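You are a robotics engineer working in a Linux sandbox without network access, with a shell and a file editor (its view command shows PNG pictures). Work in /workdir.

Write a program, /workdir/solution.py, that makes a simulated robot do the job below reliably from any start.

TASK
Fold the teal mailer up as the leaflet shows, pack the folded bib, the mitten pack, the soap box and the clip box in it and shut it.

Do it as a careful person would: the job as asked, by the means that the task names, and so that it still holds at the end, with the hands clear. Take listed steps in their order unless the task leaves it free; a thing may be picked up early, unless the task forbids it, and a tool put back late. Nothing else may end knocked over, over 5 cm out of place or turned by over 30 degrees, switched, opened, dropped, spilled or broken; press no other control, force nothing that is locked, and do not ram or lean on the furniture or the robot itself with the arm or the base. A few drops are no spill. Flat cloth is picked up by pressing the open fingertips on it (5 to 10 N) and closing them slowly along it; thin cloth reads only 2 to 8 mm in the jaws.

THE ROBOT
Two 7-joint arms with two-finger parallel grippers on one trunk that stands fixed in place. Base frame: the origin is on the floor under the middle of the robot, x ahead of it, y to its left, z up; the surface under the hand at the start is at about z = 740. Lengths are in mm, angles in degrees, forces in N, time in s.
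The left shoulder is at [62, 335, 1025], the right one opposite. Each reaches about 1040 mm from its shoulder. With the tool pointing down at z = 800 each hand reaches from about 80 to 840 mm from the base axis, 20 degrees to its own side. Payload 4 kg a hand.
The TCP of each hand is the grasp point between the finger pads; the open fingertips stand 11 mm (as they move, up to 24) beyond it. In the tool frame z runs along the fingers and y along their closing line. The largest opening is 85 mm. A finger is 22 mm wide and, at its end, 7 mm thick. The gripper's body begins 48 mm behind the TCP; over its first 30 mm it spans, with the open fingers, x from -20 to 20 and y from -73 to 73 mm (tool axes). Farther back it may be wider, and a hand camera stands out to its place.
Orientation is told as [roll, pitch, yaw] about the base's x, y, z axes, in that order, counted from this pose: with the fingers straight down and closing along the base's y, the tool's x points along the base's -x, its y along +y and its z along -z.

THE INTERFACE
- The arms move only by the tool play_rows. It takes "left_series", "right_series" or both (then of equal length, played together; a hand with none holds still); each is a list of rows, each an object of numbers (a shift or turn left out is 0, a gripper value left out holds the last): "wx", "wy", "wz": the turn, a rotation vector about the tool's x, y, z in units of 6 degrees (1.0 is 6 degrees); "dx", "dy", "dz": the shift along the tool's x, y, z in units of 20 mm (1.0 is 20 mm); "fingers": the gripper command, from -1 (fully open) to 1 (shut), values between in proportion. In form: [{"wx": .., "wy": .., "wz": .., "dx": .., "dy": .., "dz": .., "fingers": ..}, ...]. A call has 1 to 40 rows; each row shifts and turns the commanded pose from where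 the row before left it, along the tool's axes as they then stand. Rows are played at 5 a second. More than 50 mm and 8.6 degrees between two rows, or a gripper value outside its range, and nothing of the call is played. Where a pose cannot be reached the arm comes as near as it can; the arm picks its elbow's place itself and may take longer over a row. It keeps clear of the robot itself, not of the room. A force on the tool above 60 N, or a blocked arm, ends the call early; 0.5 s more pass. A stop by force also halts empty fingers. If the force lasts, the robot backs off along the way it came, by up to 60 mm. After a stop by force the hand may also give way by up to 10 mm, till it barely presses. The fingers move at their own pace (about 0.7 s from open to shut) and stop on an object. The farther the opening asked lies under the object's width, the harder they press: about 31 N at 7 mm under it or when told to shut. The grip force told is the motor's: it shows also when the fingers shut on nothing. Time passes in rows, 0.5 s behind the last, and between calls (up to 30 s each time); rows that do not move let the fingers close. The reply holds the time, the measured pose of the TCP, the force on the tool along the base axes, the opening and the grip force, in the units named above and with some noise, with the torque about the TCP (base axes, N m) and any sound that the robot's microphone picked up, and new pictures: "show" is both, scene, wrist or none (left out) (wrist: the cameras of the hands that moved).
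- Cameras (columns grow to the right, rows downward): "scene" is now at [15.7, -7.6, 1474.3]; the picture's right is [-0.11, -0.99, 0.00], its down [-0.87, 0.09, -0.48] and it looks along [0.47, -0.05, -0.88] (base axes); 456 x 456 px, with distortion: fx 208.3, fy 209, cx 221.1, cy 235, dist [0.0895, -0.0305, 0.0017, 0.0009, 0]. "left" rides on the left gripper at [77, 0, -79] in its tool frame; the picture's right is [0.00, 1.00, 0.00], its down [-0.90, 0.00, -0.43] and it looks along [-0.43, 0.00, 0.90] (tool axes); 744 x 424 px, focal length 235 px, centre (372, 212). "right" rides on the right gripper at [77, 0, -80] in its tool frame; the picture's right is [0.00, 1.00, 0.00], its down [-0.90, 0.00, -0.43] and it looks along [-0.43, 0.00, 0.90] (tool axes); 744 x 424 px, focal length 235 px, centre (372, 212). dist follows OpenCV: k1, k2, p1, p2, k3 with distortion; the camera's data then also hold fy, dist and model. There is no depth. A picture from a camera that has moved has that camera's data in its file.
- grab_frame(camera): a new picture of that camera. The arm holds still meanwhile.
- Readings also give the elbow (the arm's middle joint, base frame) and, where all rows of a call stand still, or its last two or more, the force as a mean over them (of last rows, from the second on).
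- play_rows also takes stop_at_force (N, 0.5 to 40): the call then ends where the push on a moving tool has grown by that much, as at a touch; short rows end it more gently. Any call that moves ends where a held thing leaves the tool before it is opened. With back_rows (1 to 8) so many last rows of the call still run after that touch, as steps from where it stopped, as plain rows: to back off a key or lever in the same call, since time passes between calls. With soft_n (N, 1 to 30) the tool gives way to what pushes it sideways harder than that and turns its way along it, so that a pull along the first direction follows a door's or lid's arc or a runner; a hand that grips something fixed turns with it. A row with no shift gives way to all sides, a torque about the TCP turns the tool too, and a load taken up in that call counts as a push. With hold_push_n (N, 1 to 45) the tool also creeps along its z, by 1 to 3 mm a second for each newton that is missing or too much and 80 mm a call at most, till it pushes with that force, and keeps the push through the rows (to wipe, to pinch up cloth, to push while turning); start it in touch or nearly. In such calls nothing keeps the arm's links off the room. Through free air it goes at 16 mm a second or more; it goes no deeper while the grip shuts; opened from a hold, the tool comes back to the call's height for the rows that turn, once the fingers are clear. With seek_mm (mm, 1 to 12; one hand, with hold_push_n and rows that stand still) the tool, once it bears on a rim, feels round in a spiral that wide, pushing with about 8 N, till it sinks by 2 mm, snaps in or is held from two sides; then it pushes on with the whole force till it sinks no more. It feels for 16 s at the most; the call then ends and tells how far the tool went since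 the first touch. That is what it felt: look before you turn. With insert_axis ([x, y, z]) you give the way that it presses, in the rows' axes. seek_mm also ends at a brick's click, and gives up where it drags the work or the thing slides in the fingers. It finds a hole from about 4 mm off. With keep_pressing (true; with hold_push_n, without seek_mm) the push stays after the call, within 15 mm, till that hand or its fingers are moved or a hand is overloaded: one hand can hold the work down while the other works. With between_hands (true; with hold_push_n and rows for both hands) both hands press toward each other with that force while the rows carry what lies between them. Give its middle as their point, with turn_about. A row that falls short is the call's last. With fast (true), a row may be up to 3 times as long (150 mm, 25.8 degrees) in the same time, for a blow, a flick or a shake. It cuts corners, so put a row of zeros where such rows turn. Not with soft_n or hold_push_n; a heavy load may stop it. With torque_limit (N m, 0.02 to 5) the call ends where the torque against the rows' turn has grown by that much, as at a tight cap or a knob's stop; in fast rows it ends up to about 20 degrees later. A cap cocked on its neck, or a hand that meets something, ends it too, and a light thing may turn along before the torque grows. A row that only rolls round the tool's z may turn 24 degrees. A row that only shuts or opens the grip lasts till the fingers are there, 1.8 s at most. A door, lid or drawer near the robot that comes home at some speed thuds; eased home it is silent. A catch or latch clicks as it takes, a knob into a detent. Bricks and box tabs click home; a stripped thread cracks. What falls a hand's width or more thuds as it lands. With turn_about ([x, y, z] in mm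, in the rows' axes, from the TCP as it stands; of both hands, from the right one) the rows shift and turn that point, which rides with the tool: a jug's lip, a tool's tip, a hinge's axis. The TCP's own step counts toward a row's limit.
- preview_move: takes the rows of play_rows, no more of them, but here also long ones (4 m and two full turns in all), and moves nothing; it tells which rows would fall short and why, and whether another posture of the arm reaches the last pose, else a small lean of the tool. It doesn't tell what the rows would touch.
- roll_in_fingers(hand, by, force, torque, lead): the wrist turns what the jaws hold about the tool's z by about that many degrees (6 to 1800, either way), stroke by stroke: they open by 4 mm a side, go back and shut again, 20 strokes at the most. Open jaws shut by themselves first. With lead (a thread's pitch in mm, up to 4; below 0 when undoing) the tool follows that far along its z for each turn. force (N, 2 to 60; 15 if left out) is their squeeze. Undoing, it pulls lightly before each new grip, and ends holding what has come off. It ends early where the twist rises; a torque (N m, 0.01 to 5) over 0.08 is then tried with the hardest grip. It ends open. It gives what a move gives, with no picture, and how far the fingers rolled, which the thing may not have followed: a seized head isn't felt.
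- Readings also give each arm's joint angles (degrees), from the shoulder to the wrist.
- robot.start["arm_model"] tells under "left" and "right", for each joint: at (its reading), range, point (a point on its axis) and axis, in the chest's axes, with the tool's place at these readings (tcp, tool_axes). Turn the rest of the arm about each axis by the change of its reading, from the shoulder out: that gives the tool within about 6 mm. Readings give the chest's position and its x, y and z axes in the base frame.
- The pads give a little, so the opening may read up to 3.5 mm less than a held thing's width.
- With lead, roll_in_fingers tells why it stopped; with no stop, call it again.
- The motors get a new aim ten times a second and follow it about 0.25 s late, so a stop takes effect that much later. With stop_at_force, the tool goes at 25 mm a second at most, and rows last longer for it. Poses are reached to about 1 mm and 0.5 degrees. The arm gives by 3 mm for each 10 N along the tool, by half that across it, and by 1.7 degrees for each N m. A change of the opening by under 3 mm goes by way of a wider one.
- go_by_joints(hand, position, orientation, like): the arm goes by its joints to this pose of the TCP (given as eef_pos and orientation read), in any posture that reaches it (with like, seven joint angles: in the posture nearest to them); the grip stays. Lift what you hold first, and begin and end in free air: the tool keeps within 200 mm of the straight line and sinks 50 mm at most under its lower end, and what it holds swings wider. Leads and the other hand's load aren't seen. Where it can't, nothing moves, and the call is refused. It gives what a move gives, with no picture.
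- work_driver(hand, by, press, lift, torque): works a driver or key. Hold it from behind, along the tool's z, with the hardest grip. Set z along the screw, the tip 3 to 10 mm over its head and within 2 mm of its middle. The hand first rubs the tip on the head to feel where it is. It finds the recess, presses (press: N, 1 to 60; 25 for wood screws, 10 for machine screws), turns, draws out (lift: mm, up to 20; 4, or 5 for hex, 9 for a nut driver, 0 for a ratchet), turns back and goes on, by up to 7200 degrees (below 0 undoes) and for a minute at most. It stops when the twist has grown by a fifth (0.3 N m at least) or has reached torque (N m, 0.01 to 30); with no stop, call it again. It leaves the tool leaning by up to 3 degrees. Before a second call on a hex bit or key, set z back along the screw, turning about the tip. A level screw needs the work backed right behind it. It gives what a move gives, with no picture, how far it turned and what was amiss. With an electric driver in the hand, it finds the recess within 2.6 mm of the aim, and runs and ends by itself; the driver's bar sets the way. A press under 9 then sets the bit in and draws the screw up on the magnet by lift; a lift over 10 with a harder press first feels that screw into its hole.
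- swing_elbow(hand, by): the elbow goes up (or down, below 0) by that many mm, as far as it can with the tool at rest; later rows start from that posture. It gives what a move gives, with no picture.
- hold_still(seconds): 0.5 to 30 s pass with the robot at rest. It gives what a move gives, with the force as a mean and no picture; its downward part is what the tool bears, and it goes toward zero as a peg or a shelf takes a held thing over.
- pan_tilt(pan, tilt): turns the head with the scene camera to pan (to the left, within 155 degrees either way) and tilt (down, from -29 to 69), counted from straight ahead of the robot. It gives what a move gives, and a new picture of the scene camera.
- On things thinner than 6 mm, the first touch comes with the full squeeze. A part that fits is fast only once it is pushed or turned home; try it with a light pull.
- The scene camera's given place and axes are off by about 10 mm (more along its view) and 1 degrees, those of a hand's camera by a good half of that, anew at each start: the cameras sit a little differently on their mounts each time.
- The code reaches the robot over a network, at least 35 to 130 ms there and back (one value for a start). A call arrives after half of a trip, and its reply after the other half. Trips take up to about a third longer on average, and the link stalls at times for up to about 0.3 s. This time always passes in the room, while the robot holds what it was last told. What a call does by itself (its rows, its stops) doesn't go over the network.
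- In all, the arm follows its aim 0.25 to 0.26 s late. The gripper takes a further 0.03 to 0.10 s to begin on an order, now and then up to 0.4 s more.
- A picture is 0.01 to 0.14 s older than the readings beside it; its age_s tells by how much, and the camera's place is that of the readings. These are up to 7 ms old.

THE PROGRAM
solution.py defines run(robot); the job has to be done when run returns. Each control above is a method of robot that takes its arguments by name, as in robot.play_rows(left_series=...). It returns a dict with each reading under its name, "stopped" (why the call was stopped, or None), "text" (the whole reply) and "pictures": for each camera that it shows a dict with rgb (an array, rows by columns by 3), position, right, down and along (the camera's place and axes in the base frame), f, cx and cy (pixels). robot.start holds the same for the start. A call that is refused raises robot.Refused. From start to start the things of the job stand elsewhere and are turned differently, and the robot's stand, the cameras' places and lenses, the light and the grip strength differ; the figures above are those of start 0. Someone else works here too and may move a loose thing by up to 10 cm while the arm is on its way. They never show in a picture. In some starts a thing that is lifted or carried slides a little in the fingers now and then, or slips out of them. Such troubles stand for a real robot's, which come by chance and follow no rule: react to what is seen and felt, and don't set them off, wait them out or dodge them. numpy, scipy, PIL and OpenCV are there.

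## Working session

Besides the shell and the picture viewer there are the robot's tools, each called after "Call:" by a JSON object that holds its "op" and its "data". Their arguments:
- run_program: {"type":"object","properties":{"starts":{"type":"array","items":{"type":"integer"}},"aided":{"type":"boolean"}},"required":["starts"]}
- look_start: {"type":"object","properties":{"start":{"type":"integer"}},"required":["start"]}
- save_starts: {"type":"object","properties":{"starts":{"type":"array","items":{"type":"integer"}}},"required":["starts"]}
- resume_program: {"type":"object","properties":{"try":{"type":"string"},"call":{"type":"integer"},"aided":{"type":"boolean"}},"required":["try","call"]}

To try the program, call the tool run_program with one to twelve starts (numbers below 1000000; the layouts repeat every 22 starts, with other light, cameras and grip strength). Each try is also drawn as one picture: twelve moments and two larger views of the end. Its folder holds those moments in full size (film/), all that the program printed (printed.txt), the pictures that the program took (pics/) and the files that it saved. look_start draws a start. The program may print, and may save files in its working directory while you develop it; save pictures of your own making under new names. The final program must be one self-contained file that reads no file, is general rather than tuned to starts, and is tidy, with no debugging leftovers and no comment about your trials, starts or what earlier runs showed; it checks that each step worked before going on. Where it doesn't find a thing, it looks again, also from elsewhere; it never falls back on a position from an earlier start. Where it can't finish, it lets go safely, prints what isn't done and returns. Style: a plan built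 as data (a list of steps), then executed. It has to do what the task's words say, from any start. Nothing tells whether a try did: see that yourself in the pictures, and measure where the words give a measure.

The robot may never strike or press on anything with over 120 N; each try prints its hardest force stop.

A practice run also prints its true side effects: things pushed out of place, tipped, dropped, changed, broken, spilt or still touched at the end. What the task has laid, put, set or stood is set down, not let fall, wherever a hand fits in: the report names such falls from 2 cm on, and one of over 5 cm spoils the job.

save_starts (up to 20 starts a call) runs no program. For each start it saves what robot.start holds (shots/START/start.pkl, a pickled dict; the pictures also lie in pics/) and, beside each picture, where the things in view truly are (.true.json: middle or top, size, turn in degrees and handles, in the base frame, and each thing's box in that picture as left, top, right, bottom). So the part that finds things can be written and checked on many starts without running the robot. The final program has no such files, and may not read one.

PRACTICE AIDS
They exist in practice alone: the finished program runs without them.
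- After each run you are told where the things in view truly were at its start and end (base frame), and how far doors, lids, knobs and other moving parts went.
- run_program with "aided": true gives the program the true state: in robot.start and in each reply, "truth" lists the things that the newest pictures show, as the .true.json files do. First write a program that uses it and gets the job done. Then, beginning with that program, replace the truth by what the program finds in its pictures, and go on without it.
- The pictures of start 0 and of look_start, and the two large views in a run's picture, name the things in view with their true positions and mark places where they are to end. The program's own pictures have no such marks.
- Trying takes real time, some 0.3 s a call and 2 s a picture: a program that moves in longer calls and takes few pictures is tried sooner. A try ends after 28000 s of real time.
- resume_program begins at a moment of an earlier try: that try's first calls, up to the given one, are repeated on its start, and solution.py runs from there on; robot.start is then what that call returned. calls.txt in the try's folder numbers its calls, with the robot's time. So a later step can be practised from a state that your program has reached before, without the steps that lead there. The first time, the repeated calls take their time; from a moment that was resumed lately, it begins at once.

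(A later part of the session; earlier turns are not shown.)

Call:
{"op": "run_program", "data": {"starts": [47,44,52,53,56,58,59,60,61,63,64,48]}}

```text
start 47: the program ran to its end; ended at 104 s after 20 calls; force stops 0; side effects: none; picture: runs/068_start47/film.png
truly, at the start (base frame, mm): teal mailer middle [507.0, -370.0, 741.0], turned -140.0 degrees; folded bib middle [701.0, -105.0, 748.0], turned -30.0 degrees; teal mailer inside top [510.0, -373.0, 743.0], turned -140.0 degrees; mitten pack middle [888.0, -422.0, 748.0], turned 55.0 degrees; clip box middle [278.0, -568.0, 748.0], turned 51.0 degrees; teal mailer right lid wing middle [535.0, -585.0, 741.0], turned to 0.0 degrees (shut 90.0, open 0.0); teal mailer right back ear middle [467.0, -521.0, 741.0], turned to 0.0 degrees (shut 90.0, open 0.0); teal mailer lid middle [624.0, -511.0, 741.0], turned to -0.0 degrees (shut 90.0, open 0.0); teal mailer back wall middle [566.0, -441.0, 741.0], turned to -0.0 degrees (shut 90.0, open 0.0); teal mailer right outer wall middle [403.0, -456.0, 741.0], turned to -0.0 degrees (shut 90.0, open 0.0); teal mailer right wall top middle [376.0, -478.0, 741.0], turned to 0.0 degrees (shut 90.0, open 0.0); teal mailer tuck flap middle [679.0, -577.0, 741.0], turned to -0.0 degrees (shut 90.0, open 0.0); teal mailer right inner wall middle [350.0, -500.0, 741.0], turned to 0.0 degrees (shut 90.0, open 0.0); teal mailer left lid wing middle [713.0, -438.0, 741.0], turned to 0.0 degrees (shut 90.0, open 0.0); teal mailer right front ear middle [352.0, -381.0, 741.0], turned to -0.0 degrees (shut 90.0, open 0.0); teal mailer left back ear middle [663.0, -359.0, 741.0], turned to 0.0 degrees (shut 90.0, open 0.0)
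truly, at the end (base frame, mm): teal mailer middle [507.0, -370.0, 741.0], turned -140.0 degrees; folded bib middle [701.0, -105.0, 748.0], turned -30.0 degrees; teal mailer inside top [510.0, -373.0, 743.0], turned -140.0 degrees; mitten pack middle [888.0, -422.0, 748.0], turned 55.0 degrees; soap box middle [205.0, -693.0, 749.0], turned 28.0 degrees; clip box middle [278.0, -568.0, 748.0], turned 51.0 degrees; teal mailer left inner wall middle [665.0, -240.0, 741.0], turned to 0.0 degrees (shut 90.0, open 0.0); teal mailer left wall top middle [638.0, -262.0, 741.0], turned to 0.0 degrees (shut 90.0, open 0.0); teal mailer left outer wall middle [611.0, -284.0, 741.0], turned to -0.0 degrees (shut 90.0, open 0.0); teal mailer left front ear middle [547.0, -219.0, 741.0], turned to -0.0 degrees (shut 90.0, open 0.0); teal mailer left back ear middle [663.0, -359.0, 741.0], turned to 0.0 degrees (shut 90.0, open 0.0); teal mailer front wall middle [449.0, -299.0, 741.0], turned to 0.0 degrees (shut 90.0, open 0.0); teal mailer left lid wing middle [713.0, -438.0, 741.0], turned to 0.0 degrees (shut 90.0, open 0.0); teal mailer back wall middle [566.0, -441.0, 741.0], turned to -0.0 degrees (shut 90.0, open 0.0); teal mailer lid middle [624.0, -511.0, 741.0], turned to -0.0 degrees (shut 90.0, open 0.0); teal mailer right front ear middle [352.0, -381.0, 741.0], turned to -0.0 degrees (shut 90.0, open 0.0)
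truly, parts that move: teal mailer right lid wing turns from 90 (shut) to 0 (open) degrees: 0 at the start, 0 to 0 on the way, 0 at the end; teal mailer right back ear turns from 90 (shut) to 0 (open) degrees: 0 at the start, 0 to 0 on the way, 0 at the end; teal mailer lid turns from 90 (shut) to 0 (open) degrees: -0 at the start, -0 to -0 on the way, -0 at the end; teal mailer back wall turns from 90 (shut) to 0 (open) degrees: -0 at the start, -0 to -0 on the way, -0 at the end; teal mailer right outer wall turns from 90 (shut) to 0 (open) degrees: -0 at the start, -0 to -0 on the way, -0 at the end; teal mailer right wall top turns from 90 (shut) to 0 (open) degrees: 0 at the start, 0 to 0 on the way, 0 at the end; teal mailer tuck flap turns from 90 (shut) to 0 (open) degrees: -0 at the start, -0 to -0 on the way, -0 at the end; teal mailer right inner wall turns from 90 (shut) to 0 (open) degrees: 0 at the start, 0 to 0 on the way, 0 at the end
Could not set aside goods that lie in the way: go_by_joints was refused: it found no way there; nothing moved.
Not done: set aside goods that lie in the way; slide the blank to the table edge; calibrate the hand cameras; crease the front and back walls; stand the back and front walls up; fold the left back ear in; fold the left front ear in; pass the front wall to the left hand; fold the right back ear in; fold the right front ear in; raise the right side wall; pass the front wall to the right hand; raise the left side wall; roll the left side wall in; pass the front wall to the left hand; roll the right side wall in; let go of the front wall; pack the folded bib; pack the mitten pack; pack the soap box; pack the clip box; hold the front wall; fold the left wing in; let go of the front wall; hold the front wall; fold the right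 wing in; bend the tuck flap; let go of the front wall; shut the lid
Could not take the hands clear: go_by_joints was refused: it found no way there; nothing moved.

start 44: the program ran to its end; ended at 1740 s after 502 calls; force stops 0; side effects: none; picture: runs/068_start44/film.png
truly, at the start (base frame, mm): teal mailer middle [590.0, -63.0, 741.0], turned -107.0 degrees; folded bib middle [553.0, 210.0, 748.0], turned -49.0 degrees; teal mailer inside top [594.0, -64.0, 743.0], turned -107.0 degrees; mitten pack middle [537.0, 321.0, 748.0], turned 35.0 degrees; soap box middle [542.0, -471.0, 749.0], turned 72.0 degrees; clip box middle [746.0, -412.0, 748.0], turned 40.0 degrees; teal mailer left front ear middle [541.0, 85.0, 741.0], turned to -0.0 degrees (shut 90.0, open 0.0); teal mailer right inner wall middle [530.0, -258.0, 741.0], turned to 0.0 degrees (shut 90.0, open 0.0); teal mailer right wall top middle [540.0, -225.0, 741.0], turned to 0.0 degrees (shut 90.0, open 0.0); teal mailer right outer wall middle [550.0, -192.0, 741.0], turned to -0.0 degrees (shut 90.0, open 0.0); teal mailer right front ear middle [466.0, -157.0, 741.0], turned to -0.0 degrees (shut 90.0, open 0.0); teal mailer front wall middle [503.0, -36.0, 741.0], turned to 0.0 degrees (shut 90.0, open 0.0); teal mailer left outer wall middle [630.0, 66.0, 741.0], turned to -0.0 degrees (shut 90.0, open 0.0); teal mailer left wall top middle [640.0, 99.0, 741.0], turned to 0.0 degrees (shut 90.0, open 0.0); teal mailer left inner wall middle [650.0, 132.0, 741.0], turned to 0.0 degrees (shut 90.0, open 0.0); teal mailer right back ear middle [640.0, -211.0, 741.0], turned to 0.0 degrees (shut 90.0, open 0.0)
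truly, at the end (base frame, mm): teal mailer middle [518.0, -29.0, 741.0], turned -90.0 degrees; folded bib middle [530.0, 31.0, 751.0], turned 176.0 degrees; teal mailer inside top [522.0, -29.0, 743.0], turned -90.0 degrees; mitten pack middle [526.0, -89.0, 751.0], turned 3.0 degrees; soap box middle [549.0, -30.0, 752.0], turned -90.0 degrees; clip box middle [499.0, -30.0, 751.0], turned 89.0 degrees; teal mailer left wall top middle [519.0, 71.0, 804.0], turned to 91.2 degrees (shut 90.0, open 0.0); teal mailer right wall top middle [517.0, -129.0, 804.0], turned to 91.3 degrees (shut 90.0, open 0.0); teal mailer left outer wall middle [519.0, 74.0, 773.0], turned to 89.6 degrees (shut 90.0, open 0.0); teal mailer right outer wall middle [517.0, -133.0, 773.0], turned to 89.6 degrees (shut 90.0, open 0.0); teal mailer left lid wing middle [519.0, 63.0, 779.0], turned to 90.5 degrees (shut 90.0, open 0.0); teal mailer right lid wing middle [518.0, -121.0, 779.0], turned to 90.2 degrees (shut 90.0, open 0.0); teal mailer right front ear middle [482.0, -129.0, 773.0], turned to 89.5 degrees (shut 90.0, open 0.0); teal mailer right inner wall middle [517.0, -126.0, 773.0], turned to 88.1 degrees (shut 90.0, open 0.0); teal mailer lid middle [518.0, -29.0, 802.0], turned to 90.9 degrees (shut 90.0, open 0.0); teal mailer back wall middle [578.0, -30.0, 773.0], turned to 91.2 degrees (shut 90.0, open 0.0)
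truly, parts that move: teal mailer left front ear turns from 90 (shut) to 0 (open) degrees: -0 at the start, -0 to 151.9 on the way, 89.5 at the end; teal mailer right inner wall turns from 90 (shut) to 0 (open) degrees: 0 at the start, 0 to 100.3 on the way, 88.1 at the end; teal mailer right wall top turns from 90 (shut) to 0 (open) degrees: 0 at the start, -0.1 to 98 on the way, 91.3 at the end; teal mailer right outer wall turns from 90 (shut) to 0 (open) degrees: -0 at the start, -0 to 90 on the way, 89.6 at the end; teal mailer right front ear turns from 90 (shut) to 0 (open) degrees: -0 at the start, -0 to 156 on the way, 89.5 at the end; teal mailer front wall turns from 90 (shut) to 0 (open) degrees: 0 at the start, 0 to 90.1 on the way, 86.6 at the end; teal mailer left outer wall turns from 90 (shut) to 0 (open) degrees: -0 at the start, -0.2 to 90.4 on the way, 89.6 at the end; teal mailer left wall top turns from 90 (shut) to 0 (open) degrees: 0 at the start, -0.5 to 96.7 on the way, 91.2 at the end
The mailer is folded, packed and shut.

start 52: the program ran to its end; ended at 1718 s after 484 calls; force stops 0; side effects: none; picture: runs/068_start52/film.png
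truly, at the start (base frame, mm): teal mailer middle [610.0, -25.0, 741.0], turned -86.0 degrees; folded bib middle [503.0, 356.0, 748.0], turned -126.0 degrees; teal mailer inside top [614.0, -25.0, 743.0], turned -86.0 degrees; mitten pack middle [809.0, 230.0, 748.0], turned -75.0 degrees; soap box middle [599.0, -396.0, 749.0], turned -94.0 degrees; clip box middle [498.0, -325.0, 748.0], turned -127.0 degrees; teal mailer right front ear middle [528.0, -158.0, 741.0], turned to -0.0 degrees (shut 90.0, open 0.0); teal mailer right inner wall middle [624.0, -229.0, 741.0], turned to 0.0 degrees (shut 90.0, open 0.0); teal mailer left inner wall middle [596.0, 178.0, 741.0], turned to 0.0 degrees (shut 90.0, open 0.0); teal mailer right wall top middle [621.0, -195.0, 741.0], turned to 0.0 degrees (shut 90.0, open 0.0); teal mailer left wall top middle [598.0, 144.0, 741.0], turned to 0.0 degrees (shut 90.0, open 0.0); teal mailer left front ear middle [511.0, 95.0, 741.0], turned to -0.0 degrees (shut 90.0, open 0.0); teal mailer right outer wall middle [619.0, -160.0, 741.0], turned to -0.0 degrees (shut 90.0, open 0.0); teal mailer left outer wall middle [601.0, 109.0, 741.0], turned to -0.0 degrees (shut 90.0, open 0.0); teal mailer front wall middle [518.0, -31.0, 741.0], turned to 0.0 degrees (shut 90.0, open 0.0); teal mailer left back ear middle [692.0, 108.0, 741.0], turned to 0.0 degrees (shut 90.0, open 0.0)
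truly, at the end (base frame, mm): teal mailer middle [522.0, 11.0, 741.0], turned -92.0 degrees; folded bib middle [532.0, 70.0, 751.0], turned 178.0 degrees; teal mailer inside top [526.0, 11.0, 743.0], turned -92.0 degrees; mitten pack middle [526.0, -49.0, 751.0], turned -3.0 degrees; soap box middle [551.0, 10.0, 752.0], turned 87.0 degrees; clip box middle [507.0, 11.0, 751.0], turned -95.0 degrees; teal mailer left wall top middle [526.0, 111.0, 804.0], turned to 91.5 degrees (shut 90.0, open 0.0); teal mailer right wall top middle [518.0, -89.0, 805.0], turned to 87.6 degrees (shut 90.0, open 0.0); teal mailer left outer wall middle [526.0, 115.0, 773.0], turned to 89.6 degrees (shut 90.0, open 0.0); teal mailer right outer wall middle [518.0, -92.0, 773.0], turned to 89.6 degrees (shut 90.0, open 0.0); teal mailer right lid wing middle [519.0, -80.0, 779.0], turned to 92.7 degrees (shut 90.0, open 0.0); teal mailer left lid wing middle [526.0, 101.0, 779.0], turned to 95.6 degrees (shut 90.0, open 0.0); teal mailer left inner wall middle [526.0, 107.0, 773.0], turned to 87.9 degrees (shut 90.0, open 0.0); teal mailer right inner wall middle [518.0, -85.0, 774.0], turned to 91.7 degrees (shut 90.0, open 0.0); teal mailer right front ear middle [483.0, -87.0, 773.0], turned to 89.5 degrees (shut 90.0, open 0.0); teal mailer lid middle [522.0, 11.0, 802.0], turned to 91.0 degrees (shut 90.0, open 0.0)
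truly, parts that move: teal mailer right front ear turns from 90 (shut) to 0 (open) degrees: -0 at the start, -0 to 155 on the way, 89.5 at the end; teal mailer right inner wall turns from 90 (shut) to 0 (open) degrees: 0 at the start, 0 to 110.3 on the way, 91.7 at the end; teal mailer left inner wall turns from 90 (shut) to 0 (open) degrees: 0 at the start, 0 to 100.9 on the way, 87.9 at the end; teal mailer right wall top turns from 90 (shut) to 0 (open) degrees: 0 at the start, -0.1 to 98.7 on the way, 87.6 at the end; teal mailer left wall top turns from 90 (shut) to 0 (open) degrees: 0 at the start, -0.5 to 97.5 on the way, 91.5 at the end; teal mailer left front ear turns from 90 (shut) to 0 (open) degrees: -0 at the start, -0 to 152.6 on the way, 89.7 at the end; teal mailer right outer wall turns from 90 (shut) to 0 (open) degrees: -0 at the start, -0 to 90.2 on the way, 89.6 at the end; teal mailer left outer wall turns from 90 (shut) to 0 (open) degrees: -0 at the start, -1 to 90.1 on the way, 89.6 at the end
The mailer is folded, packed and shut.

start 53: the program ran to its end; ended at 239 s after 82 calls; force stops 0; side effects: none; picture: runs/068_start53/film.png
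truly, at the start (base frame, mm): teal mailer middle [573.0, 102.0, 741.0], turned -76.0 degrees; folded bib middle [653.0, 400.0, 748.0], turned 82.0 degrees; teal mailer inside top [576.0, 103.0, 743.0], turned -76.0 degrees; mitten pack middle [759.0, 367.0, 748.0], turned -27.0 degrees; soap box middle [555.0, -213.0, 749.0], turned -55.0 degrees; clip box middle [758.0, -184.0, 748.0], turned 171.0 degrees; teal mailer left inner wall middle [522.0, 300.0, 741.0], turned to 0.0 degrees (shut 90.0, open 0.0); teal mailer left wall top middle [530.0, 267.0, 741.0], turned to 0.0 degrees (shut 90.0, open 0.0); teal mailer left outer wall middle [539.0, 233.0, 741.0], turned to -0.0 degrees (shut 90.0, open 0.0); teal mailer left front ear middle [453.0, 202.0, 741.0], turned to -0.0 degrees (shut 90.0, open 0.0); teal mailer left back ear middle [629.0, 248.0, 741.0], turned to 0.0 degrees (shut 90.0, open 0.0); teal mailer right front ear middle [516.0, -43.0, 741.0], turned to -0.0 degrees (shut 90.0, open 0.0); teal mailer left lid wing middle [721.0, 260.0, 741.0], turned to 0.0 degrees (shut 90.0, open 0.0); teal mailer front wall middle [484.0, 79.0, 741.0], turned to 0.0 degrees (shut 90.0, open 0.0); teal mailer right outer wall middle [606.0, -28.0, 741.0], turned to -0.0 degrees (shut 90.0, open 0.0); teal mailer right wall top middle [615.0, -62.0, 741.0], turned to 0.0 degrees (shut 90.0, open 0.0)
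truly, at the end (base frame, mm): teal mailer middle [487.0, 14.0, 742.0], turned -90.0 degrees; folded bib middle [653.0, 400.0, 748.0], turned 82.0 degrees; teal mailer inside top [491.0, 14.0, 743.0], turned -90.0 degrees; mitten pack middle [759.0, 367.0, 748.0], turned -27.0 degrees; soap box middle [587.0, -321.0, 749.0], turned 180.0 degrees; clip box middle [758.0, -184.0, 748.0], turned 171.0 degrees; teal mailer right inner wall middle [488.0, -191.0, 742.0], turned to 0.0 degrees (shut 90.0, open 0.0); teal mailer left inner wall middle [485.0, 218.0, 742.0], turned to -0.0 degrees (shut 90.0, open 0.0); teal mailer right wall top middle [488.0, -156.0, 742.0], turned to 0.2 degrees (shut 90.0, open 0.0); teal mailer left wall top middle [486.0, 183.0, 742.0], turned to -0.0 degrees (shut 90.0, open 0.0); teal mailer right outer wall middle [488.0, -121.0, 742.0], turned to -0.0 degrees (shut 90.0, open 0.0); teal mailer left outer wall middle [486.0, 149.0, 742.0], turned to 0.0 degrees (shut 90.0, open 0.0); teal mailer right back ear middle [578.0, -113.0, 742.0], turned to 0.1 degrees (shut 90.0, open 0.0); teal mailer left back ear middle [577.0, 141.0, 742.0], turned to 0.0 degrees (shut 90.0, open 0.0); teal mailer right front ear middle [397.0, -114.0, 742.0], turned to 0.1 degrees (shut 90.0, open 0.0); teal mailer left front ear middle [395.0, 140.0, 742.0], turned to 0.0 degrees (shut 90.0, open 0.0)
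truly, parts that move: teal mailer left inner wall turns from 90 (shut) to 0 (open) degrees: 0 at the start, 0 to 0 on the way, -0 at the end; teal mailer left wall top turns from 90 (shut) to 0 (open) degrees: 0 at the start, 0 to 0 on the way, -0 at the end; teal mailer left outer wall turns from 90 (shut) to 0 (open) degrees: -0 at the start, -0 to 0.1 on the way, 0 at the end; teal mailer left front ear turns from 90 (shut) to 0 (open) degrees: -0 at the start, -0 to -0 on the way, 0 at the end; teal mailer left back ear turns from 90 (shut) to 0 (open) degrees: 0 at the start, 0 to 0 on the way, 0 at the end; teal mailer right front ear turns from 90 (shut) to 0 (open) degrees: -0 at the start, -0 to 0.1 on the way, 0.1 at the end; teal mailer left lid wing turns from 90 (shut) to 0 (open) degrees: 0 at the start, 0 to 0.3 on the way, 0.3 at the end; teal mailer front wall turns from 90 (shut) to 0 (open) degrees: 0 at the start, 0 to 0.2 on the way, 0.2 at the end
Could not calibrate the hand cameras: the views of the blank do not agree.
Not done: calibrate the hand cameras; crease the front and back walls; stand the back and front walls up; fold the left back ear in; fold the left front ear in; pass the front wall to the left hand; fold the right back ear in; fold the right front ear in; raise the right side wall; pass the front wall to the right hand; raise the left side wall; roll the left side wall in; pass the front wall to the left hand; roll the right side wall in; let go of the front wall; pack the folded bib; pack the mitten pack; pack the soap box; pack the clip box; hold the front wall; fold the left wing in; let go of the front wall; hold the front wall; fold the right wing in; bend the tuck flap; let go of the front wall; shut the lid

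start 56: the program ran to its end; ended at 1633 s after 487 calls; force stops 0; side effects: none; picture: runs/068_start56/film.png
truly, at the start (base frame, mm): teal mailer middle [559.0, 204.0, 741.0], turned -146.0 degrees; folded bib middle [683.0, 436.0, 748.0], turned -172.0 degrees; teal mailer inside top [561.0, 201.0, 743.0], turned -146.0 degrees; mitten pack middle [444.0, 435.0, 748.0], turned 61.0 degrees; soap box middle [659.0, -159.0, 749.0], turned 112.0 degrees; clip box middle [465.0, -91.0, 748.0], turned -60.0 degrees; teal mailer right lid wing middle [566.0, -12.0, 741.0], turned to 0.0 degrees (shut 90.0, open 0.0); teal mailer front wall middle [507.0, 280.0, 741.0], turned to 0.0 degrees (shut 90.0, open 0.0); teal mailer right back ear middle [504.0, 58.0, 741.0], turned to 0.0 degrees (shut 90.0, open 0.0); teal mailer left front ear middle [613.0, 351.0, 741.0], turned to -0.0 degrees (shut 90.0, open 0.0); teal mailer right inner wall middle [389.0, 90.0, 741.0], turned to 0.0 degrees (shut 90.0, open 0.0); teal mailer right wall top middle [418.0, 109.0, 741.0], turned to -0.0 degrees (shut 90.0, open 0.0); teal mailer right outer wall middle [447.0, 129.0, 741.0], turned to -0.0 degrees (shut 90.0, open 0.0); teal mailer left outer wall middle [670.0, 280.0, 741.0], turned to -0.0 degrees (shut 90.0, open 0.0); teal mailer right front ear middle [403.0, 208.0, 741.0], turned to -0.0 degrees (shut 90.0, open 0.0); teal mailer left wall top middle [699.0, 299.0, 741.0], turned to 0.0 degrees (shut 90.0, open 0.0)
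truly, at the end (base frame, mm): teal mailer middle [515.0, -7.0, 741.0], turned -89.0 degrees; folded bib middle [521.0, 54.0, 751.0], turned -2.0 degrees; teal mailer inside top [519.0, -7.0, 743.0], turned -89.0 degrees; mitten pack middle [524.0, -69.0, 751.0], turned 5.0 degrees; soap box middle [543.0, -8.0, 752.0], turned 92.0 degrees; clip box middle [501.0, -9.0, 751.0], turned -89.0 degrees; teal mailer left wall top middle [513.0, 93.0, 804.0], turned to 92.7 degrees (shut 90.0, open 0.0); teal mailer right wall top middle [517.0, -108.0, 805.0], turned to 89.0 degrees (shut 90.0, open 0.0); teal mailer left outer wall middle [513.0, 96.0, 773.0], turned to 89.6 degrees (shut 90.0, open 0.0); teal mailer right outer wall middle [517.0, -111.0, 773.0], turned to 89.6 degrees (shut 90.0, open 0.0); teal mailer left lid wing middle [513.0, 82.0, 779.0], turned to 95.3 degrees (shut 90.0, open 0.0); teal mailer right lid wing middle [517.0, -97.0, 779.0], turned to 95.0 degrees (shut 90.0, open 0.0); teal mailer right inner wall middle [517.0, -104.0, 774.0], turned to 90.3 degrees (shut 90.0, open 0.0); teal mailer right front ear middle [483.0, -108.0, 773.0], turned to 89.5 degrees (shut 90.0, open 0.0); blue plug middle [582.0, -505.0, 746.0], turned -90.0 degrees; teal mailer lid middle [515.0, -7.0, 802.0], turned to 91.0 degrees (shut 90.0, open 0.0)
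truly, parts that move: teal mailer right lid wing turns from 90 (shut) to 0 (open) degrees: 0 at the start, 0 to 158.8 on the way, 95 at the end; teal mailer front wall turns from 90 (shut) to 0 (open) degrees: 0 at the start, 0 to 90.5 on the way, 87.5 at the end; teal mailer right back ear turns from 90 (shut) to 0 (open) degrees: 0 at the start, -36 to 149.7 on the way, 89.5 at the end; teal mailer left front ear turns from 90 (shut) to 0 (open) degrees: -0 at the start, -0 to 152.5 on the way, 89.7 at the end; teal mailer right inner wall turns from 90 (shut) to 0 (open) degrees: 0 at the start, 0 to 109.2 on the way, 90.3 at the end; teal mailer right wall top turns from 90 (shut) to 0 (open) degrees: -0 at the start, -0 to 99.4 on the way, 89 at the end; teal mailer right outer wall turns from 90 (shut) to 0 (open) degrees: -0 at the start, -0 to 90.4 on the way, 89.6 at the end; teal mailer left outer wall turns from 90 (shut) to 0 (open) degrees: -0 at the start, -0 to 90.4 on the way, 89.6 at the end
The mailer is folded, packed and shut.

start 58: the program ran to its end; ended at 1601 s after 455 calls; force stops 0; side effects: none; picture: runs/068_start58/film.png
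truly, at the start (base frame, mm): teal mailer middle [504.0, 24.0, 741.0], turned -97.0 degrees; folded bib middle [533.0, 453.0, 748.0], turned 2.0 degrees; teal mailer inside top [508.0, 24.0, 743.0], turned -97.0 degrees; mitten pack middle [695.0, 351.0, 748.0], turned -142.0 degrees; soap box middle [602.0, -296.0, 749.0], turned -175.0 degrees; clip box middle [664.0, -234.0, 748.0], turned -180.0 degrees; teal mailer right inner wall middle [478.0, -178.0, 741.0], turned to 0.0 degrees (shut 90.0, open 0.0); teal mailer right wall top middle [482.0, -144.0, 741.0], turned to 0.0 degrees (shut 90.0, open 0.0); teal mailer right outer wall middle [487.0, -110.0, 741.0], turned to -0.0 degrees (shut 90.0, open 0.0); teal mailer right back ear middle [578.0, -113.0, 741.0], turned to 0.0 degrees (shut 90.0, open 0.0); teal mailer right front ear middle [398.0, -90.0, 741.0], turned to -0.0 degrees (shut 90.0, open 0.0); teal mailer right lid wing middle [671.0, -114.0, 741.0], turned to 0.0 degrees (shut 90.0, open 0.0); teal mailer left front ear middle [430.0, 161.0, 741.0], turned to -0.0 degrees (shut 90.0, open 0.0); teal mailer left outer wall middle [521.0, 158.0, 741.0], turned to -0.0 degrees (shut 90.0, open 0.0); teal mailer left wall top middle [525.0, 192.0, 741.0], turned to 0.0 degrees (shut 90.0, open 0.0); teal mailer left inner wall middle [530.0, 227.0, 741.0], turned to 0.0 degrees (shut 90.0, open 0.0)
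truly, at the end (base frame, mm): teal mailer middle [519.0, 9.0, 741.0], turned -90.0 degrees; folded bib middle [527.0, 67.0, 751.0], turned 176.0 degrees; teal mailer inside top [523.0, 9.0, 743.0], turned -90.0 degrees; mitten pack middle [526.0, -53.0, 751.0], turned 179.0 degrees; soap box middle [551.0, 9.0, 752.0], turned 89.0 degrees; clip box middle [498.0, 7.0, 751.0], turned -91.0 degrees; teal mailer left wall top middle [519.0, 109.0, 804.0], turned to 92.7 degrees (shut 90.0, open 0.0); teal mailer right wall top middle [518.0, -91.0, 805.0], turned to 89.8 degrees (shut 90.0, open 0.0); teal mailer left outer wall middle [519.0, 113.0, 773.0], turned to 89.6 degrees (shut 90.0, open 0.0); teal mailer right outer wall middle [518.0, -94.0, 773.0], turned to 89.6 degrees (shut 90.0, open 0.0); teal mailer left lid wing middle [520.0, 101.0, 779.0], turned to 90.5 degrees (shut 90.0, open 0.0); teal mailer right front ear middle [483.0, -91.0, 773.0], turned to 89.6 degrees (shut 90.0, open 0.0); teal mailer right lid wing middle [519.0, -81.0, 779.0], turned to 94.7 degrees (shut 90.0, open 0.0); teal mailer right inner wall middle [518.0, -87.0, 774.0], turned to 89.6 degrees (shut 90.0, open 0.0); teal mailer lid middle [519.0, 9.0, 802.0], turned to 90.9 degrees (shut 90.0, open 0.0); blue plug middle [582.0, -555.0, 746.0], turned -90.0 degrees
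truly, parts that move: teal mailer right inner wall turns from 90 (shut) to 0 (open) degrees: 0 at the start, 0 to 109.9 on the way, 89.6 at the end; teal mailer right wall top turns from 90 (shut) to 0 (open) degrees: 0 at the start, -0.1 to 99.1 on the way, 89.8 at the end; teal mailer right outer wall turns from 90 (shut) to 0 (open) degrees: -0 at the start, -0 to 90.3 on the way, 89.6 at the end; teal mailer right back ear turns from 90 (shut) to 0 (open) degrees: 0 at the start, -35 to 149.4 on the way, 89.5 at the end; teal mailer right front ear turns from 90 (shut) to 0 (open) degrees: -0 at the start, -0 to 152.7 on the way, 89.6 at the end; teal mailer right lid wing turns from 90 (shut) to 0 (open) degrees: 0 at the start, 0 to 158.5 on the way, 94.7 at the end; teal mailer left front ear turns from 90 (shut) to 0 (open) degrees: -0 at the start, -0 to 150.9 on the way, 89.7 at the end; teal mailer left outer wall turns from 90 (shut) to 0 (open) degrees: -0 at the start, -0.5 to 90.4 on the way, 89.6 at the end
The mailer is folded, packed and shut.

start 59: the program ran to its end; ended at 1624 s after 475 calls; force stops 0; side effects: none; picture: runs/068_start59/film.png
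truly, at the start (base frame, mm): teal mailer middle [599.0, -8.0, 741.0], turned -79.0 degrees; folded bib middle [540.0, 315.0, 748.0], turned -66.0 degrees; teal mailer inside top [603.0, -7.0, 743.0], turned -79.0 degrees; mitten pack middle [716.0, 288.0, 748.0], turned 34.0 degrees; soap box middle [568.0, -337.0, 749.0], turned -130.0 degrees; clip box middle [762.0, -401.0, 748.0], turned -69.0 degrees; teal mailer left inner wall middle [561.0, 193.0, 741.0], turned to 0.0 degrees (shut 90.0, open 0.0); teal mailer left wall top middle [568.0, 159.0, 741.0], turned to 0.0 degrees (shut 90.0, open 0.0); teal mailer left front ear middle [486.0, 100.0, 741.0], turned to -0.0 degrees (shut 90.0, open 0.0); teal mailer left outer wall middle [574.0, 125.0, 741.0], turned to -0.0 degrees (shut 90.0, open 0.0); teal mailer right front ear middle [533.0, -149.0, 741.0], turned to -0.0 degrees (shut 90.0, open 0.0); teal mailer left back ear middle [665.0, 134.0, 741.0], turned to 0.0 degrees (shut 90.0, open 0.0); teal mailer right inner wall middle [636.0, -209.0, 741.0], turned to 0.0 degrees (shut 90.0, open 0.0); teal mailer right wall top middle [630.0, -175.0, 741.0], turned to 0.0 degrees (shut 90.0, open 0.0); teal mailer right outer wall middle [623.0, -141.0, 741.0], turned to -0.0 degrees (shut 90.0, open 0.0); teal mailer front wall middle [509.0, -25.0, 741.0], turned to 0.0 degrees (shut 90.0, open 0.0)
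truly, at the end (base frame, mm): teal mailer middle [532.0, -23.0, 741.0], turned -90.0 degrees; folded bib middle [538.0, 37.0, 751.0], turned 177.0 degrees; teal mailer inside top [536.0, -23.0, 743.0], turned -90.0 degrees; mitten pack middle [539.0, -83.0, 751.0], turned 4.0 degrees; soap box middle [560.0, -24.0, 752.0], turned -88.0 degrees; clip box middle [512.0, -23.0, 751.0], turned -91.0 degrees; teal mailer left wall top middle [532.0, 77.0, 804.0], turned to 92.6 degrees (shut 90.0, open 0.0); teal mailer right wall top middle [531.0, -123.0, 804.0], turned to 92.0 degrees (shut 90.0, open 0.0); teal mailer left outer wall middle [532.0, 80.0, 773.0], turned to 89.6 degrees (shut 90.0, open 0.0); teal mailer right outer wall middle [531.0, -127.0, 773.0], turned to 89.6 degrees (shut 90.0, open 0.0); teal mailer left lid wing middle [533.0, 69.0, 779.0], turned to 90.5 degrees (shut 90.0, open 0.0); teal mailer right lid wing middle [531.0, -115.0, 779.0], turned to 90.3 degrees (shut 90.0, open 0.0); teal mailer left inner wall middle [532.0, 73.0, 773.0], turned to 86.7 degrees (shut 90.0, open 0.0); teal mailer right front ear middle [496.0, -123.0, 773.0], turned to 89.5 degrees (shut 90.0, open 0.0); teal mailer right inner wall middle [531.0, -119.0, 773.0], turned to 87.3 degrees (shut 90.0, open 0.0); teal mailer lid middle [532.0, -23.0, 802.0], turned to 91.0 degrees (shut 90.0, open 0.0)
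truly, parts that move: teal mailer left inner wall turns from 90 (shut) to 0 (open) degrees: 0 at the start, 0 to 99.3 on the way, 86.7 at the end; teal mailer left wall top turns from 90 (shut) to 0 (open) degrees: 0 at the start, -0.5 to 99.4 on the way, 92.6 at the end; teal mailer left front ear turns from 90 (shut) to 0 (open) degrees: -0 at the start, -0 to 150.8 on the way, 89.5 at the end; teal mailer left outer wall turns from 90 (shut) to 0 (open) degrees: -0 at the start, -0 to 90.4 on the way, 89.6 at the end; teal mailer right front ear turns from 90 (shut) to 0 (open) degrees: -0 at the start, -0 to 155.4 on the way, 89.5 at the end; teal mailer left back ear turns from 90 (shut) to 0 (open) degrees: 0 at the start, -27.9 to 145.1 on the way, 89.5 at the end; teal mailer right inner wall turns from 90 (shut) to 0 (open) degrees: 0 at the start, -0.1 to 99.7 on the way, 87.3 at the end; teal mailer right wall top turns from 90 (shut) to 0 (open) degrees: 0 at the start, 0 to 99 on the way, 92 at the end
The mailer is folded, packed and shut.

start 60: the program ran to its end; ended at 1567 s after 461 calls; force stops 0; side effects: none; picture: runs/068_start60/film.png
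truly, at the start (base frame, mm): teal mailer middle [532.0, -49.0, 741.0], turned -89.0 degrees; folded bib middle [453.0, 278.0, 748.0], turned 110.0 degrees; teal mailer inside top [536.0, -49.0, 743.0], turned -89.0 degrees; mitten pack middle [686.0, 250.0, 748.0], turned 176.0 degrees; soap box middle [661.0, -301.0, 749.0], turned -147.0 degrees; clip box middle [618.0, -448.0, 748.0], turned -106.0 degrees; teal mailer left inner wall middle [530.0, 155.0, 741.0], turned to 0.0 degrees (shut 90.0, open 0.0); teal mailer left wall top middle [530.0, 121.0, 741.0], turned to 0.0 degrees (shut 90.0, open 0.0); teal mailer left outer wall middle [531.0, 86.0, 741.0], turned to -0.0 degrees (shut 90.0, open 0.0); teal mailer right inner wall middle [534.0, -253.0, 741.0], turned to 0.0 degrees (shut 90.0, open 0.0); teal mailer left front ear middle [440.0, 77.0, 741.0], turned to -0.0 degrees (shut 90.0, open 0.0); teal mailer right wall top middle [534.0, -219.0, 741.0], turned to 0.0 degrees (shut 90.0, open 0.0); teal mailer right front ear middle [443.0, -177.0, 741.0], turned to -0.0 degrees (shut 90.0, open 0.0); teal mailer right outer wall middle [534.0, -184.0, 741.0], turned to -0.0 degrees (shut 90.0, open 0.0); teal mailer left back ear middle [621.0, 79.0, 741.0], turned to 0.0 degrees (shut 90.0, open 0.0); teal mailer right back ear middle [624.0, -175.0, 741.0], turned to 0.0 degrees (shut 90.0, open 0.0)
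truly, at the end (base frame, mm): teal mailer middle [524.0, -9.0, 741.0], turned -91.0 degrees; folded bib middle [537.0, 48.0, 751.0], turned -5.0 degrees; teal mailer inside top [528.0, -9.0, 743.0], turned -91.0 degrees; mitten pack middle [528.0, -74.0, 751.0], turned 0.0 degrees; soap box middle [555.0, -9.0, 752.0], turned -92.0 degrees; clip box middle [512.0, -9.0, 751.0], turned 89.0 degrees; teal mailer left wall top middle [526.0, 91.0, 805.0], turned to 90.3 degrees (shut 90.0, open 0.0); teal mailer right wall top middle [522.0, -110.0, 804.0], turned to 90.8 degrees (shut 90.0, open 0.0); teal mailer left outer wall middle [526.0, 94.0, 773.0], turned to 89.6 degrees (shut 90.0, open 0.0); teal mailer right outer wall middle [522.0, -113.0, 773.0], turned to 89.6 degrees (shut 90.0, open 0.0); teal mailer left lid wing middle [526.0, 83.0, 779.0], turned to 89.9 degrees (shut 90.0, open 0.0); teal mailer right lid wing middle [522.0, -99.0, 779.0], turned to 94.7 degrees (shut 90.0, open 0.0); teal mailer right front ear middle [487.0, -109.0, 773.0], turned to 89.5 degrees (shut 90.0, open 0.0); teal mailer right inner wall middle [522.0, -106.0, 773.0], turned to 88.5 degrees (shut 90.0, open 0.0); teal mailer lid middle [524.0, -9.0, 802.0], turned to 90.9 degrees (shut 90.0, open 0.0); teal mailer back wall middle [584.0, -11.0, 773.0], turned to 91.2 degrees (shut 90.0, open 0.0)
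truly, parts that move: teal mailer left inner wall turns from 90 (shut) to 0 (open) degrees: 0 at the start, 0 to 108 on the way, 89 at the end; teal mailer left wall top turns from 90 (shut) to 0 (open) degrees: 0 at the start, -0.5 to 99.1 on the way, 90.3 at the end; teal mailer left outer wall turns from 90 (shut) to 0 (open) degrees: -0 at the start, -0 to 90.4 on the way, 89.6 at the end; teal mailer right inner wall turns from 90 (shut) to 0 (open) degrees: 0 at the start, 0 to 110.4 on the way, 88.5 at the end; teal mailer left front ear turns from 90 (shut) to 0 (open) degrees: -0 at the start, -0 to 150.1 on the way, 89.5 at the end; teal mailer right wall top turns from 90 (shut) to 0 (open) degrees: 0 at the start, 0 to 99.2 on the way, 90.8 at the end; teal mailer right front ear turns from 90 (shut) to 0 (open) degrees: -0 at the start, -0 to 150.3 on the way, 89.5 at the end; teal mailer right outer wall turns from 90 (shut) to 0 (open) degrees: -0 at the start, -0 to 90.3 on the way, 89.6 at the end
The mailer is folded, packed and shut.

start 61: the program ran to its end; ended at 1620 s after 476 calls; force stops 0; side effects: none; picture: runs/068_start61/film.png
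truly, at the start (base frame, mm): teal mailer middle [583.0, -118.0, 741.0], turned -103.0 degrees; folded bib middle [803.0, 52.0, 748.0], turned -162.0 degrees; teal mailer inside top [587.0, -119.0, 743.0], turned -103.0 degrees; mitten pack middle [517.0, 226.0, 748.0], turned 28.0 degrees; soap box middle [670.0, -379.0, 749.0], turned 116.0 degrees; clip box middle [599.0, -516.0, 748.0], turned 79.0 degrees; teal mailer left front ear middle [524.0, 26.0, 741.0], turned to -0.0 degrees (shut 90.0, open 0.0); teal mailer right inner wall middle [535.0, -317.0, 741.0], turned to 0.0 degrees (shut 90.0, open 0.0); teal mailer right wall top middle [543.0, -284.0, 741.0], turned to 0.0 degrees (shut 90.0, open 0.0); teal mailer left wall top middle [622.0, 47.0, 741.0], turned to 0.0 degrees (shut 90.0, open 0.0); teal mailer right outer wall middle [551.0, -250.0, 741.0], turned to -0.0 degrees (shut 90.0, open 0.0); teal mailer left outer wall middle [614.0, 13.0, 741.0], turned to -0.0 degrees (shut 90.0, open 0.0); teal mailer left inner wall middle [630.0, 80.0, 741.0], turned to 0.0 degrees (shut 90.0, open 0.0); teal mailer front wall middle [494.0, -97.0, 741.0], turned to 0.0 degrees (shut 90.0, open 0.0); teal mailer right front ear middle [465.0, -221.0, 741.0], turned to -0.0 degrees (shut 90.0, open 0.0); teal mailer right back ear middle [642.0, -263.0, 741.0], turned to 0.0 degrees (shut 90.0, open 0.0)
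truly, at the end (base frame, mm): teal mailer middle [518.0, -10.0, 741.0], turned -91.0 degrees; folded bib middle [522.0, 50.0, 751.0], turned 177.0 degrees; teal mailer inside top [522.0, -10.0, 743.0], turned -91.0 degrees; mitten pack middle [526.0, -71.0, 751.0], turned 179.0 degrees; soap box middle [544.0, -11.0, 752.0], turned 88.0 degrees; clip box middle [500.0, -9.0, 751.0], turned -91.0 degrees; teal mailer left wall top middle [519.0, 90.0, 805.0], turned to 89.7 degrees (shut 90.0, open 0.0); teal mailer right wall top middle [517.0, -110.0, 804.0], turned to 91.3 degrees (shut 90.0, open 0.0); teal mailer left outer wall middle [519.0, 94.0, 773.0], turned to 89.6 degrees (shut 90.0, open 0.0); teal mailer right outer wall middle [517.0, -113.0, 773.0], turned to 89.6 degrees (shut 90.0, open 0.0); teal mailer left lid wing middle [519.0, 82.0, 779.0], turned to 90.6 degrees (shut 90.0, open 0.0); teal mailer right lid wing middle [518.0, -100.0, 779.0], turned to 93.7 degrees (shut 90.0, open 0.0); teal mailer right front ear middle [482.0, -110.0, 773.0], turned to 89.5 degrees (shut 90.0, open 0.0); teal mailer right inner wall middle [517.0, -106.0, 773.0], turned to 88.0 degrees (shut 90.0, open 0.0); teal mailer lid middle [518.0, -10.0, 802.0], turned to 90.9 degrees (shut 90.0, open 0.0); teal mailer tuck flap middle [460.0, -9.0, 772.0], turned to 88.6 degrees (shut 90.0, open 0.0)
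truly, parts that move: teal mailer left front ear turns from 90 (shut) to 0 (open) degrees: -0 at the start, -0 to 149.9 on the way, 89.5 at the end; teal mailer right inner wall turns from 90 (shut) to 0 (open) degrees: 0 at the start, 0 to 109.6 on the way, 88 at the end; teal mailer right wall top turns from 90 (shut) to 0 (open) degrees: 0 at the start, 0 to 99.1 on the way, 91.3 at the end; teal mailer left wall top turns from 90 (shut) to 0 (open) degrees: 0 at the start, -0.5 to 99.1 on the way, 89.7 at the end; teal mailer right outer wall turns from 90 (shut) to 0 (open) degrees: -0 at the start, -0 to 90.3 on the way, 89.6 at the end; teal mailer left outer wall turns from 90 (shut) to 0 (open) degrees: -0 at the start, -0.3 to 90.4 on the way, 89.6 at the end; teal mailer left inner wall turns from 90 (shut) to 0 (open) degrees: 0 at the start, 0 to 109.3 on the way, 89.7 at the end; teal mailer front wall turns from 90 (shut) to 0 (open) degrees: 0 at the start, 0 to 89.7 on the way, 87.3 at the end
The mailer is folded, packed and shut.

start 63: the program ran to its end; ended at 945 s after 253 calls; force stops 0; side effects: none; picture: runs/068_start63/film.png
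truly, at the start (base frame, mm): teal mailer middle [575.0, 16.0, 741.0], turned -117.0 degrees; folded bib middle [603.0, 438.0, 748.0], turned 95.0 degrees; teal mailer inside top [578.0, 15.0, 743.0], turned -117.0 degrees; mitten pack middle [714.0, 301.0, 748.0], turned 83.0 degrees; soap box middle [506.0, -314.0, 749.0], turned -2.0 degrees; clip box middle [581.0, -236.0, 748.0], turned -106.0 degrees; teal mailer right wall top middle [498.0, -135.0, 741.0], turned to 0.0 degrees (shut 90.0, open 0.0); teal mailer right inner wall middle [482.0, -166.0, 741.0], turned to 0.0 degrees (shut 90.0, open 0.0); teal mailer right outer wall middle [514.0, -104.0, 741.0], turned to -0.0 degrees (shut 90.0, open 0.0); teal mailer right back ear middle [598.0, -138.0, 741.0], turned to 0.0 degrees (shut 90.0, open 0.0); teal mailer right front ear middle [436.0, -56.0, 741.0], turned to -0.0 degrees (shut 90.0, open 0.0); teal mailer right lid wing middle [686.0, -169.0, 741.0], turned to 0.0 degrees (shut 90.0, open 0.0); teal mailer back wall middle [657.0, -25.0, 741.0], turned to -0.0 degrees (shut 90.0, open 0.0); teal mailer front wall middle [493.0, 58.0, 741.0], turned to 0.0 degrees (shut 90.0, open 0.0); teal mailer lid middle [737.0, -66.0, 741.0], turned to -0.0 degrees (shut 90.0, open 0.0); teal mailer left front ear middle [551.0, 171.0, 741.0], turned to -0.0 degrees (shut 90.0, open 0.0)
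truly, at the end (base frame, mm): teal mailer middle [533.0, 39.0, 741.0], turned -87.0 degrees; folded bib middle [603.0, 438.0, 748.0], turned 95.0 degrees; teal mailer inside top [537.0, 40.0, 743.0], turned -87.0 degrees; mitten pack middle [714.0, 301.0, 748.0], turned 83.0 degrees; soap box middle [506.0, -314.0, 749.0], turned -2.0 degrees; clip box middle [581.0, -236.0, 748.0], turned -106.0 degrees; teal mailer left lid wing middle [599.0, 158.0, 864.0], turned to 0.9 degrees (shut 90.0, open 0.0); teal mailer right inner wall middle [541.0, -140.0, 808.0], turned to 1.1 degrees (shut 90.0, open 0.0); teal mailer right lid wing middle [610.0, -72.0, 864.0], turned to 0.1 degrees (shut 90.0, open 0.0); teal mailer left wall top middle [526.0, 182.0, 794.0], turned to 38.2 degrees (shut 90.0, open 0.0); teal mailer left inner wall middle [527.0, 153.0, 808.0], turned to 69.8 degrees (shut 90.0, open 0.0); teal mailer right wall top middle [540.0, -114.0, 785.0], turned to 1.0 degrees (shut 90.0, open 0.0); teal mailer tuck flap middle [613.0, 43.0, 949.0], turned to 0.7 degrees (shut 90.0, open 0.0); teal mailer left outer wall middle [527.0, 162.0, 766.0], turned to 51.5 degrees (shut 90.0, open 0.0); teal mailer left front ear middle [472.0, 137.0, 782.0], turned to 89.2 degrees (shut 90.0, open 0.0); teal mailer right front ear middle [481.0, -63.0, 782.0], turned to 90.2 degrees (shut 90.0, open 0.0)
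truly, parts that move: teal mailer right wall top turns from 90 (shut) to 0 (open) degrees: 0 at the start, 0 to 8.4 on the way, 1 at the end; teal mailer right inner wall turns from 90 (shut) to 0 (open) degrees: 0 at the start, 0 to 7.6 on the way, 1.1 at the end; teal mailer right outer wall turns from 90 (shut) to 0 (open) degrees: -0 at the start, -0 to 41.9 on the way, 40.4 at the end; teal mailer right back ear turns from 90 (shut) to 0 (open) degrees: 0 at the start, -50.9 to 151 on the way, 89.1 at the end; teal mailer right front ear turns from 90 (shut) to 0 (open) degrees: -0 at the start, -0 to 152 on the way, 90.2 at the end; teal mailer right lid wing turns from 90 (shut) to 0 (open) degrees: 0 at the start, 0 to 0.2 on the way, 0.1 at the end; teal mailer back wall turns from 90 (shut) to 0 (open) degrees: -0 at the start, -0 to 153.8 on the way, 84.4 at the end; teal mailer front wall turns from 90 (shut) to 0 (open) degrees: 0 at the start, 0 to 89.6 on the way, 53.8 at the end
Could not roll the left side wall in: the left side wall does not lock.
Not done: roll the left side wall in; pass the front wall to the left hand; roll the right side wall in; let go of the front wall; pack the folded bib; pack the mitten pack; pack the soap box; pack the clip box; hold the front wall; fold the left wing in; let go of the front wall; hold the front wall; fold the right wing in; bend the tuck flap; let go of the front wall; shut the lid

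start 64: the program ran to its end; ended at 1510 s after 442 calls; force stops 0; side effects: none; picture: runs/068_start64/film.png
truly, at the start (base frame, mm): teal mailer middle [562.0, -1.0, 741.0], turned -89.0 degrees; folded bib middle [711.0, 230.0, 748.0], turned -142.0 degrees; teal mailer inside top [566.0, -1.0, 743.0], turned -89.0 degrees; mitten pack middle [543.0, 352.0, 748.0], turned -77.0 degrees; soap box middle [512.0, -411.0, 749.0], turned 149.0 degrees; clip box middle [699.0, -221.0, 748.0], turned 49.0 degrees; teal mailer right wall top middle [566.0, -171.0, 741.0], turned to 0.0 degrees (shut 90.0, open 0.0); teal mailer right inner wall middle [567.0, -205.0, 741.0], turned to 0.0 degrees (shut 90.0, open 0.0); teal mailer right front ear middle [474.0, -130.0, 741.0], turned to -0.0 degrees (shut 90.0, open 0.0); teal mailer right outer wall middle [565.0, -136.0, 741.0], turned to -0.0 degrees (shut 90.0, open 0.0); teal mailer left inner wall middle [556.0, 203.0, 741.0], turned to 0.0 degrees (shut 90.0, open 0.0); teal mailer left wall top middle [557.0, 169.0, 741.0], turned to 0.0 degrees (shut 90.0, open 0.0); teal mailer left front ear middle [468.0, 124.0, 741.0], turned to -0.0 degrees (shut 90.0, open 0.0); teal mailer left outer wall middle [558.0, 134.0, 741.0], turned to -0.0 degrees (shut 90.0, open 0.0); teal mailer right back ear middle [656.0, -125.0, 741.0], turned to 0.0 degrees (shut 90.0, open 0.0); teal mailer front wall middle [470.0, -3.0, 741.0], turned to 0.0 degrees (shut 90.0, open 0.0)
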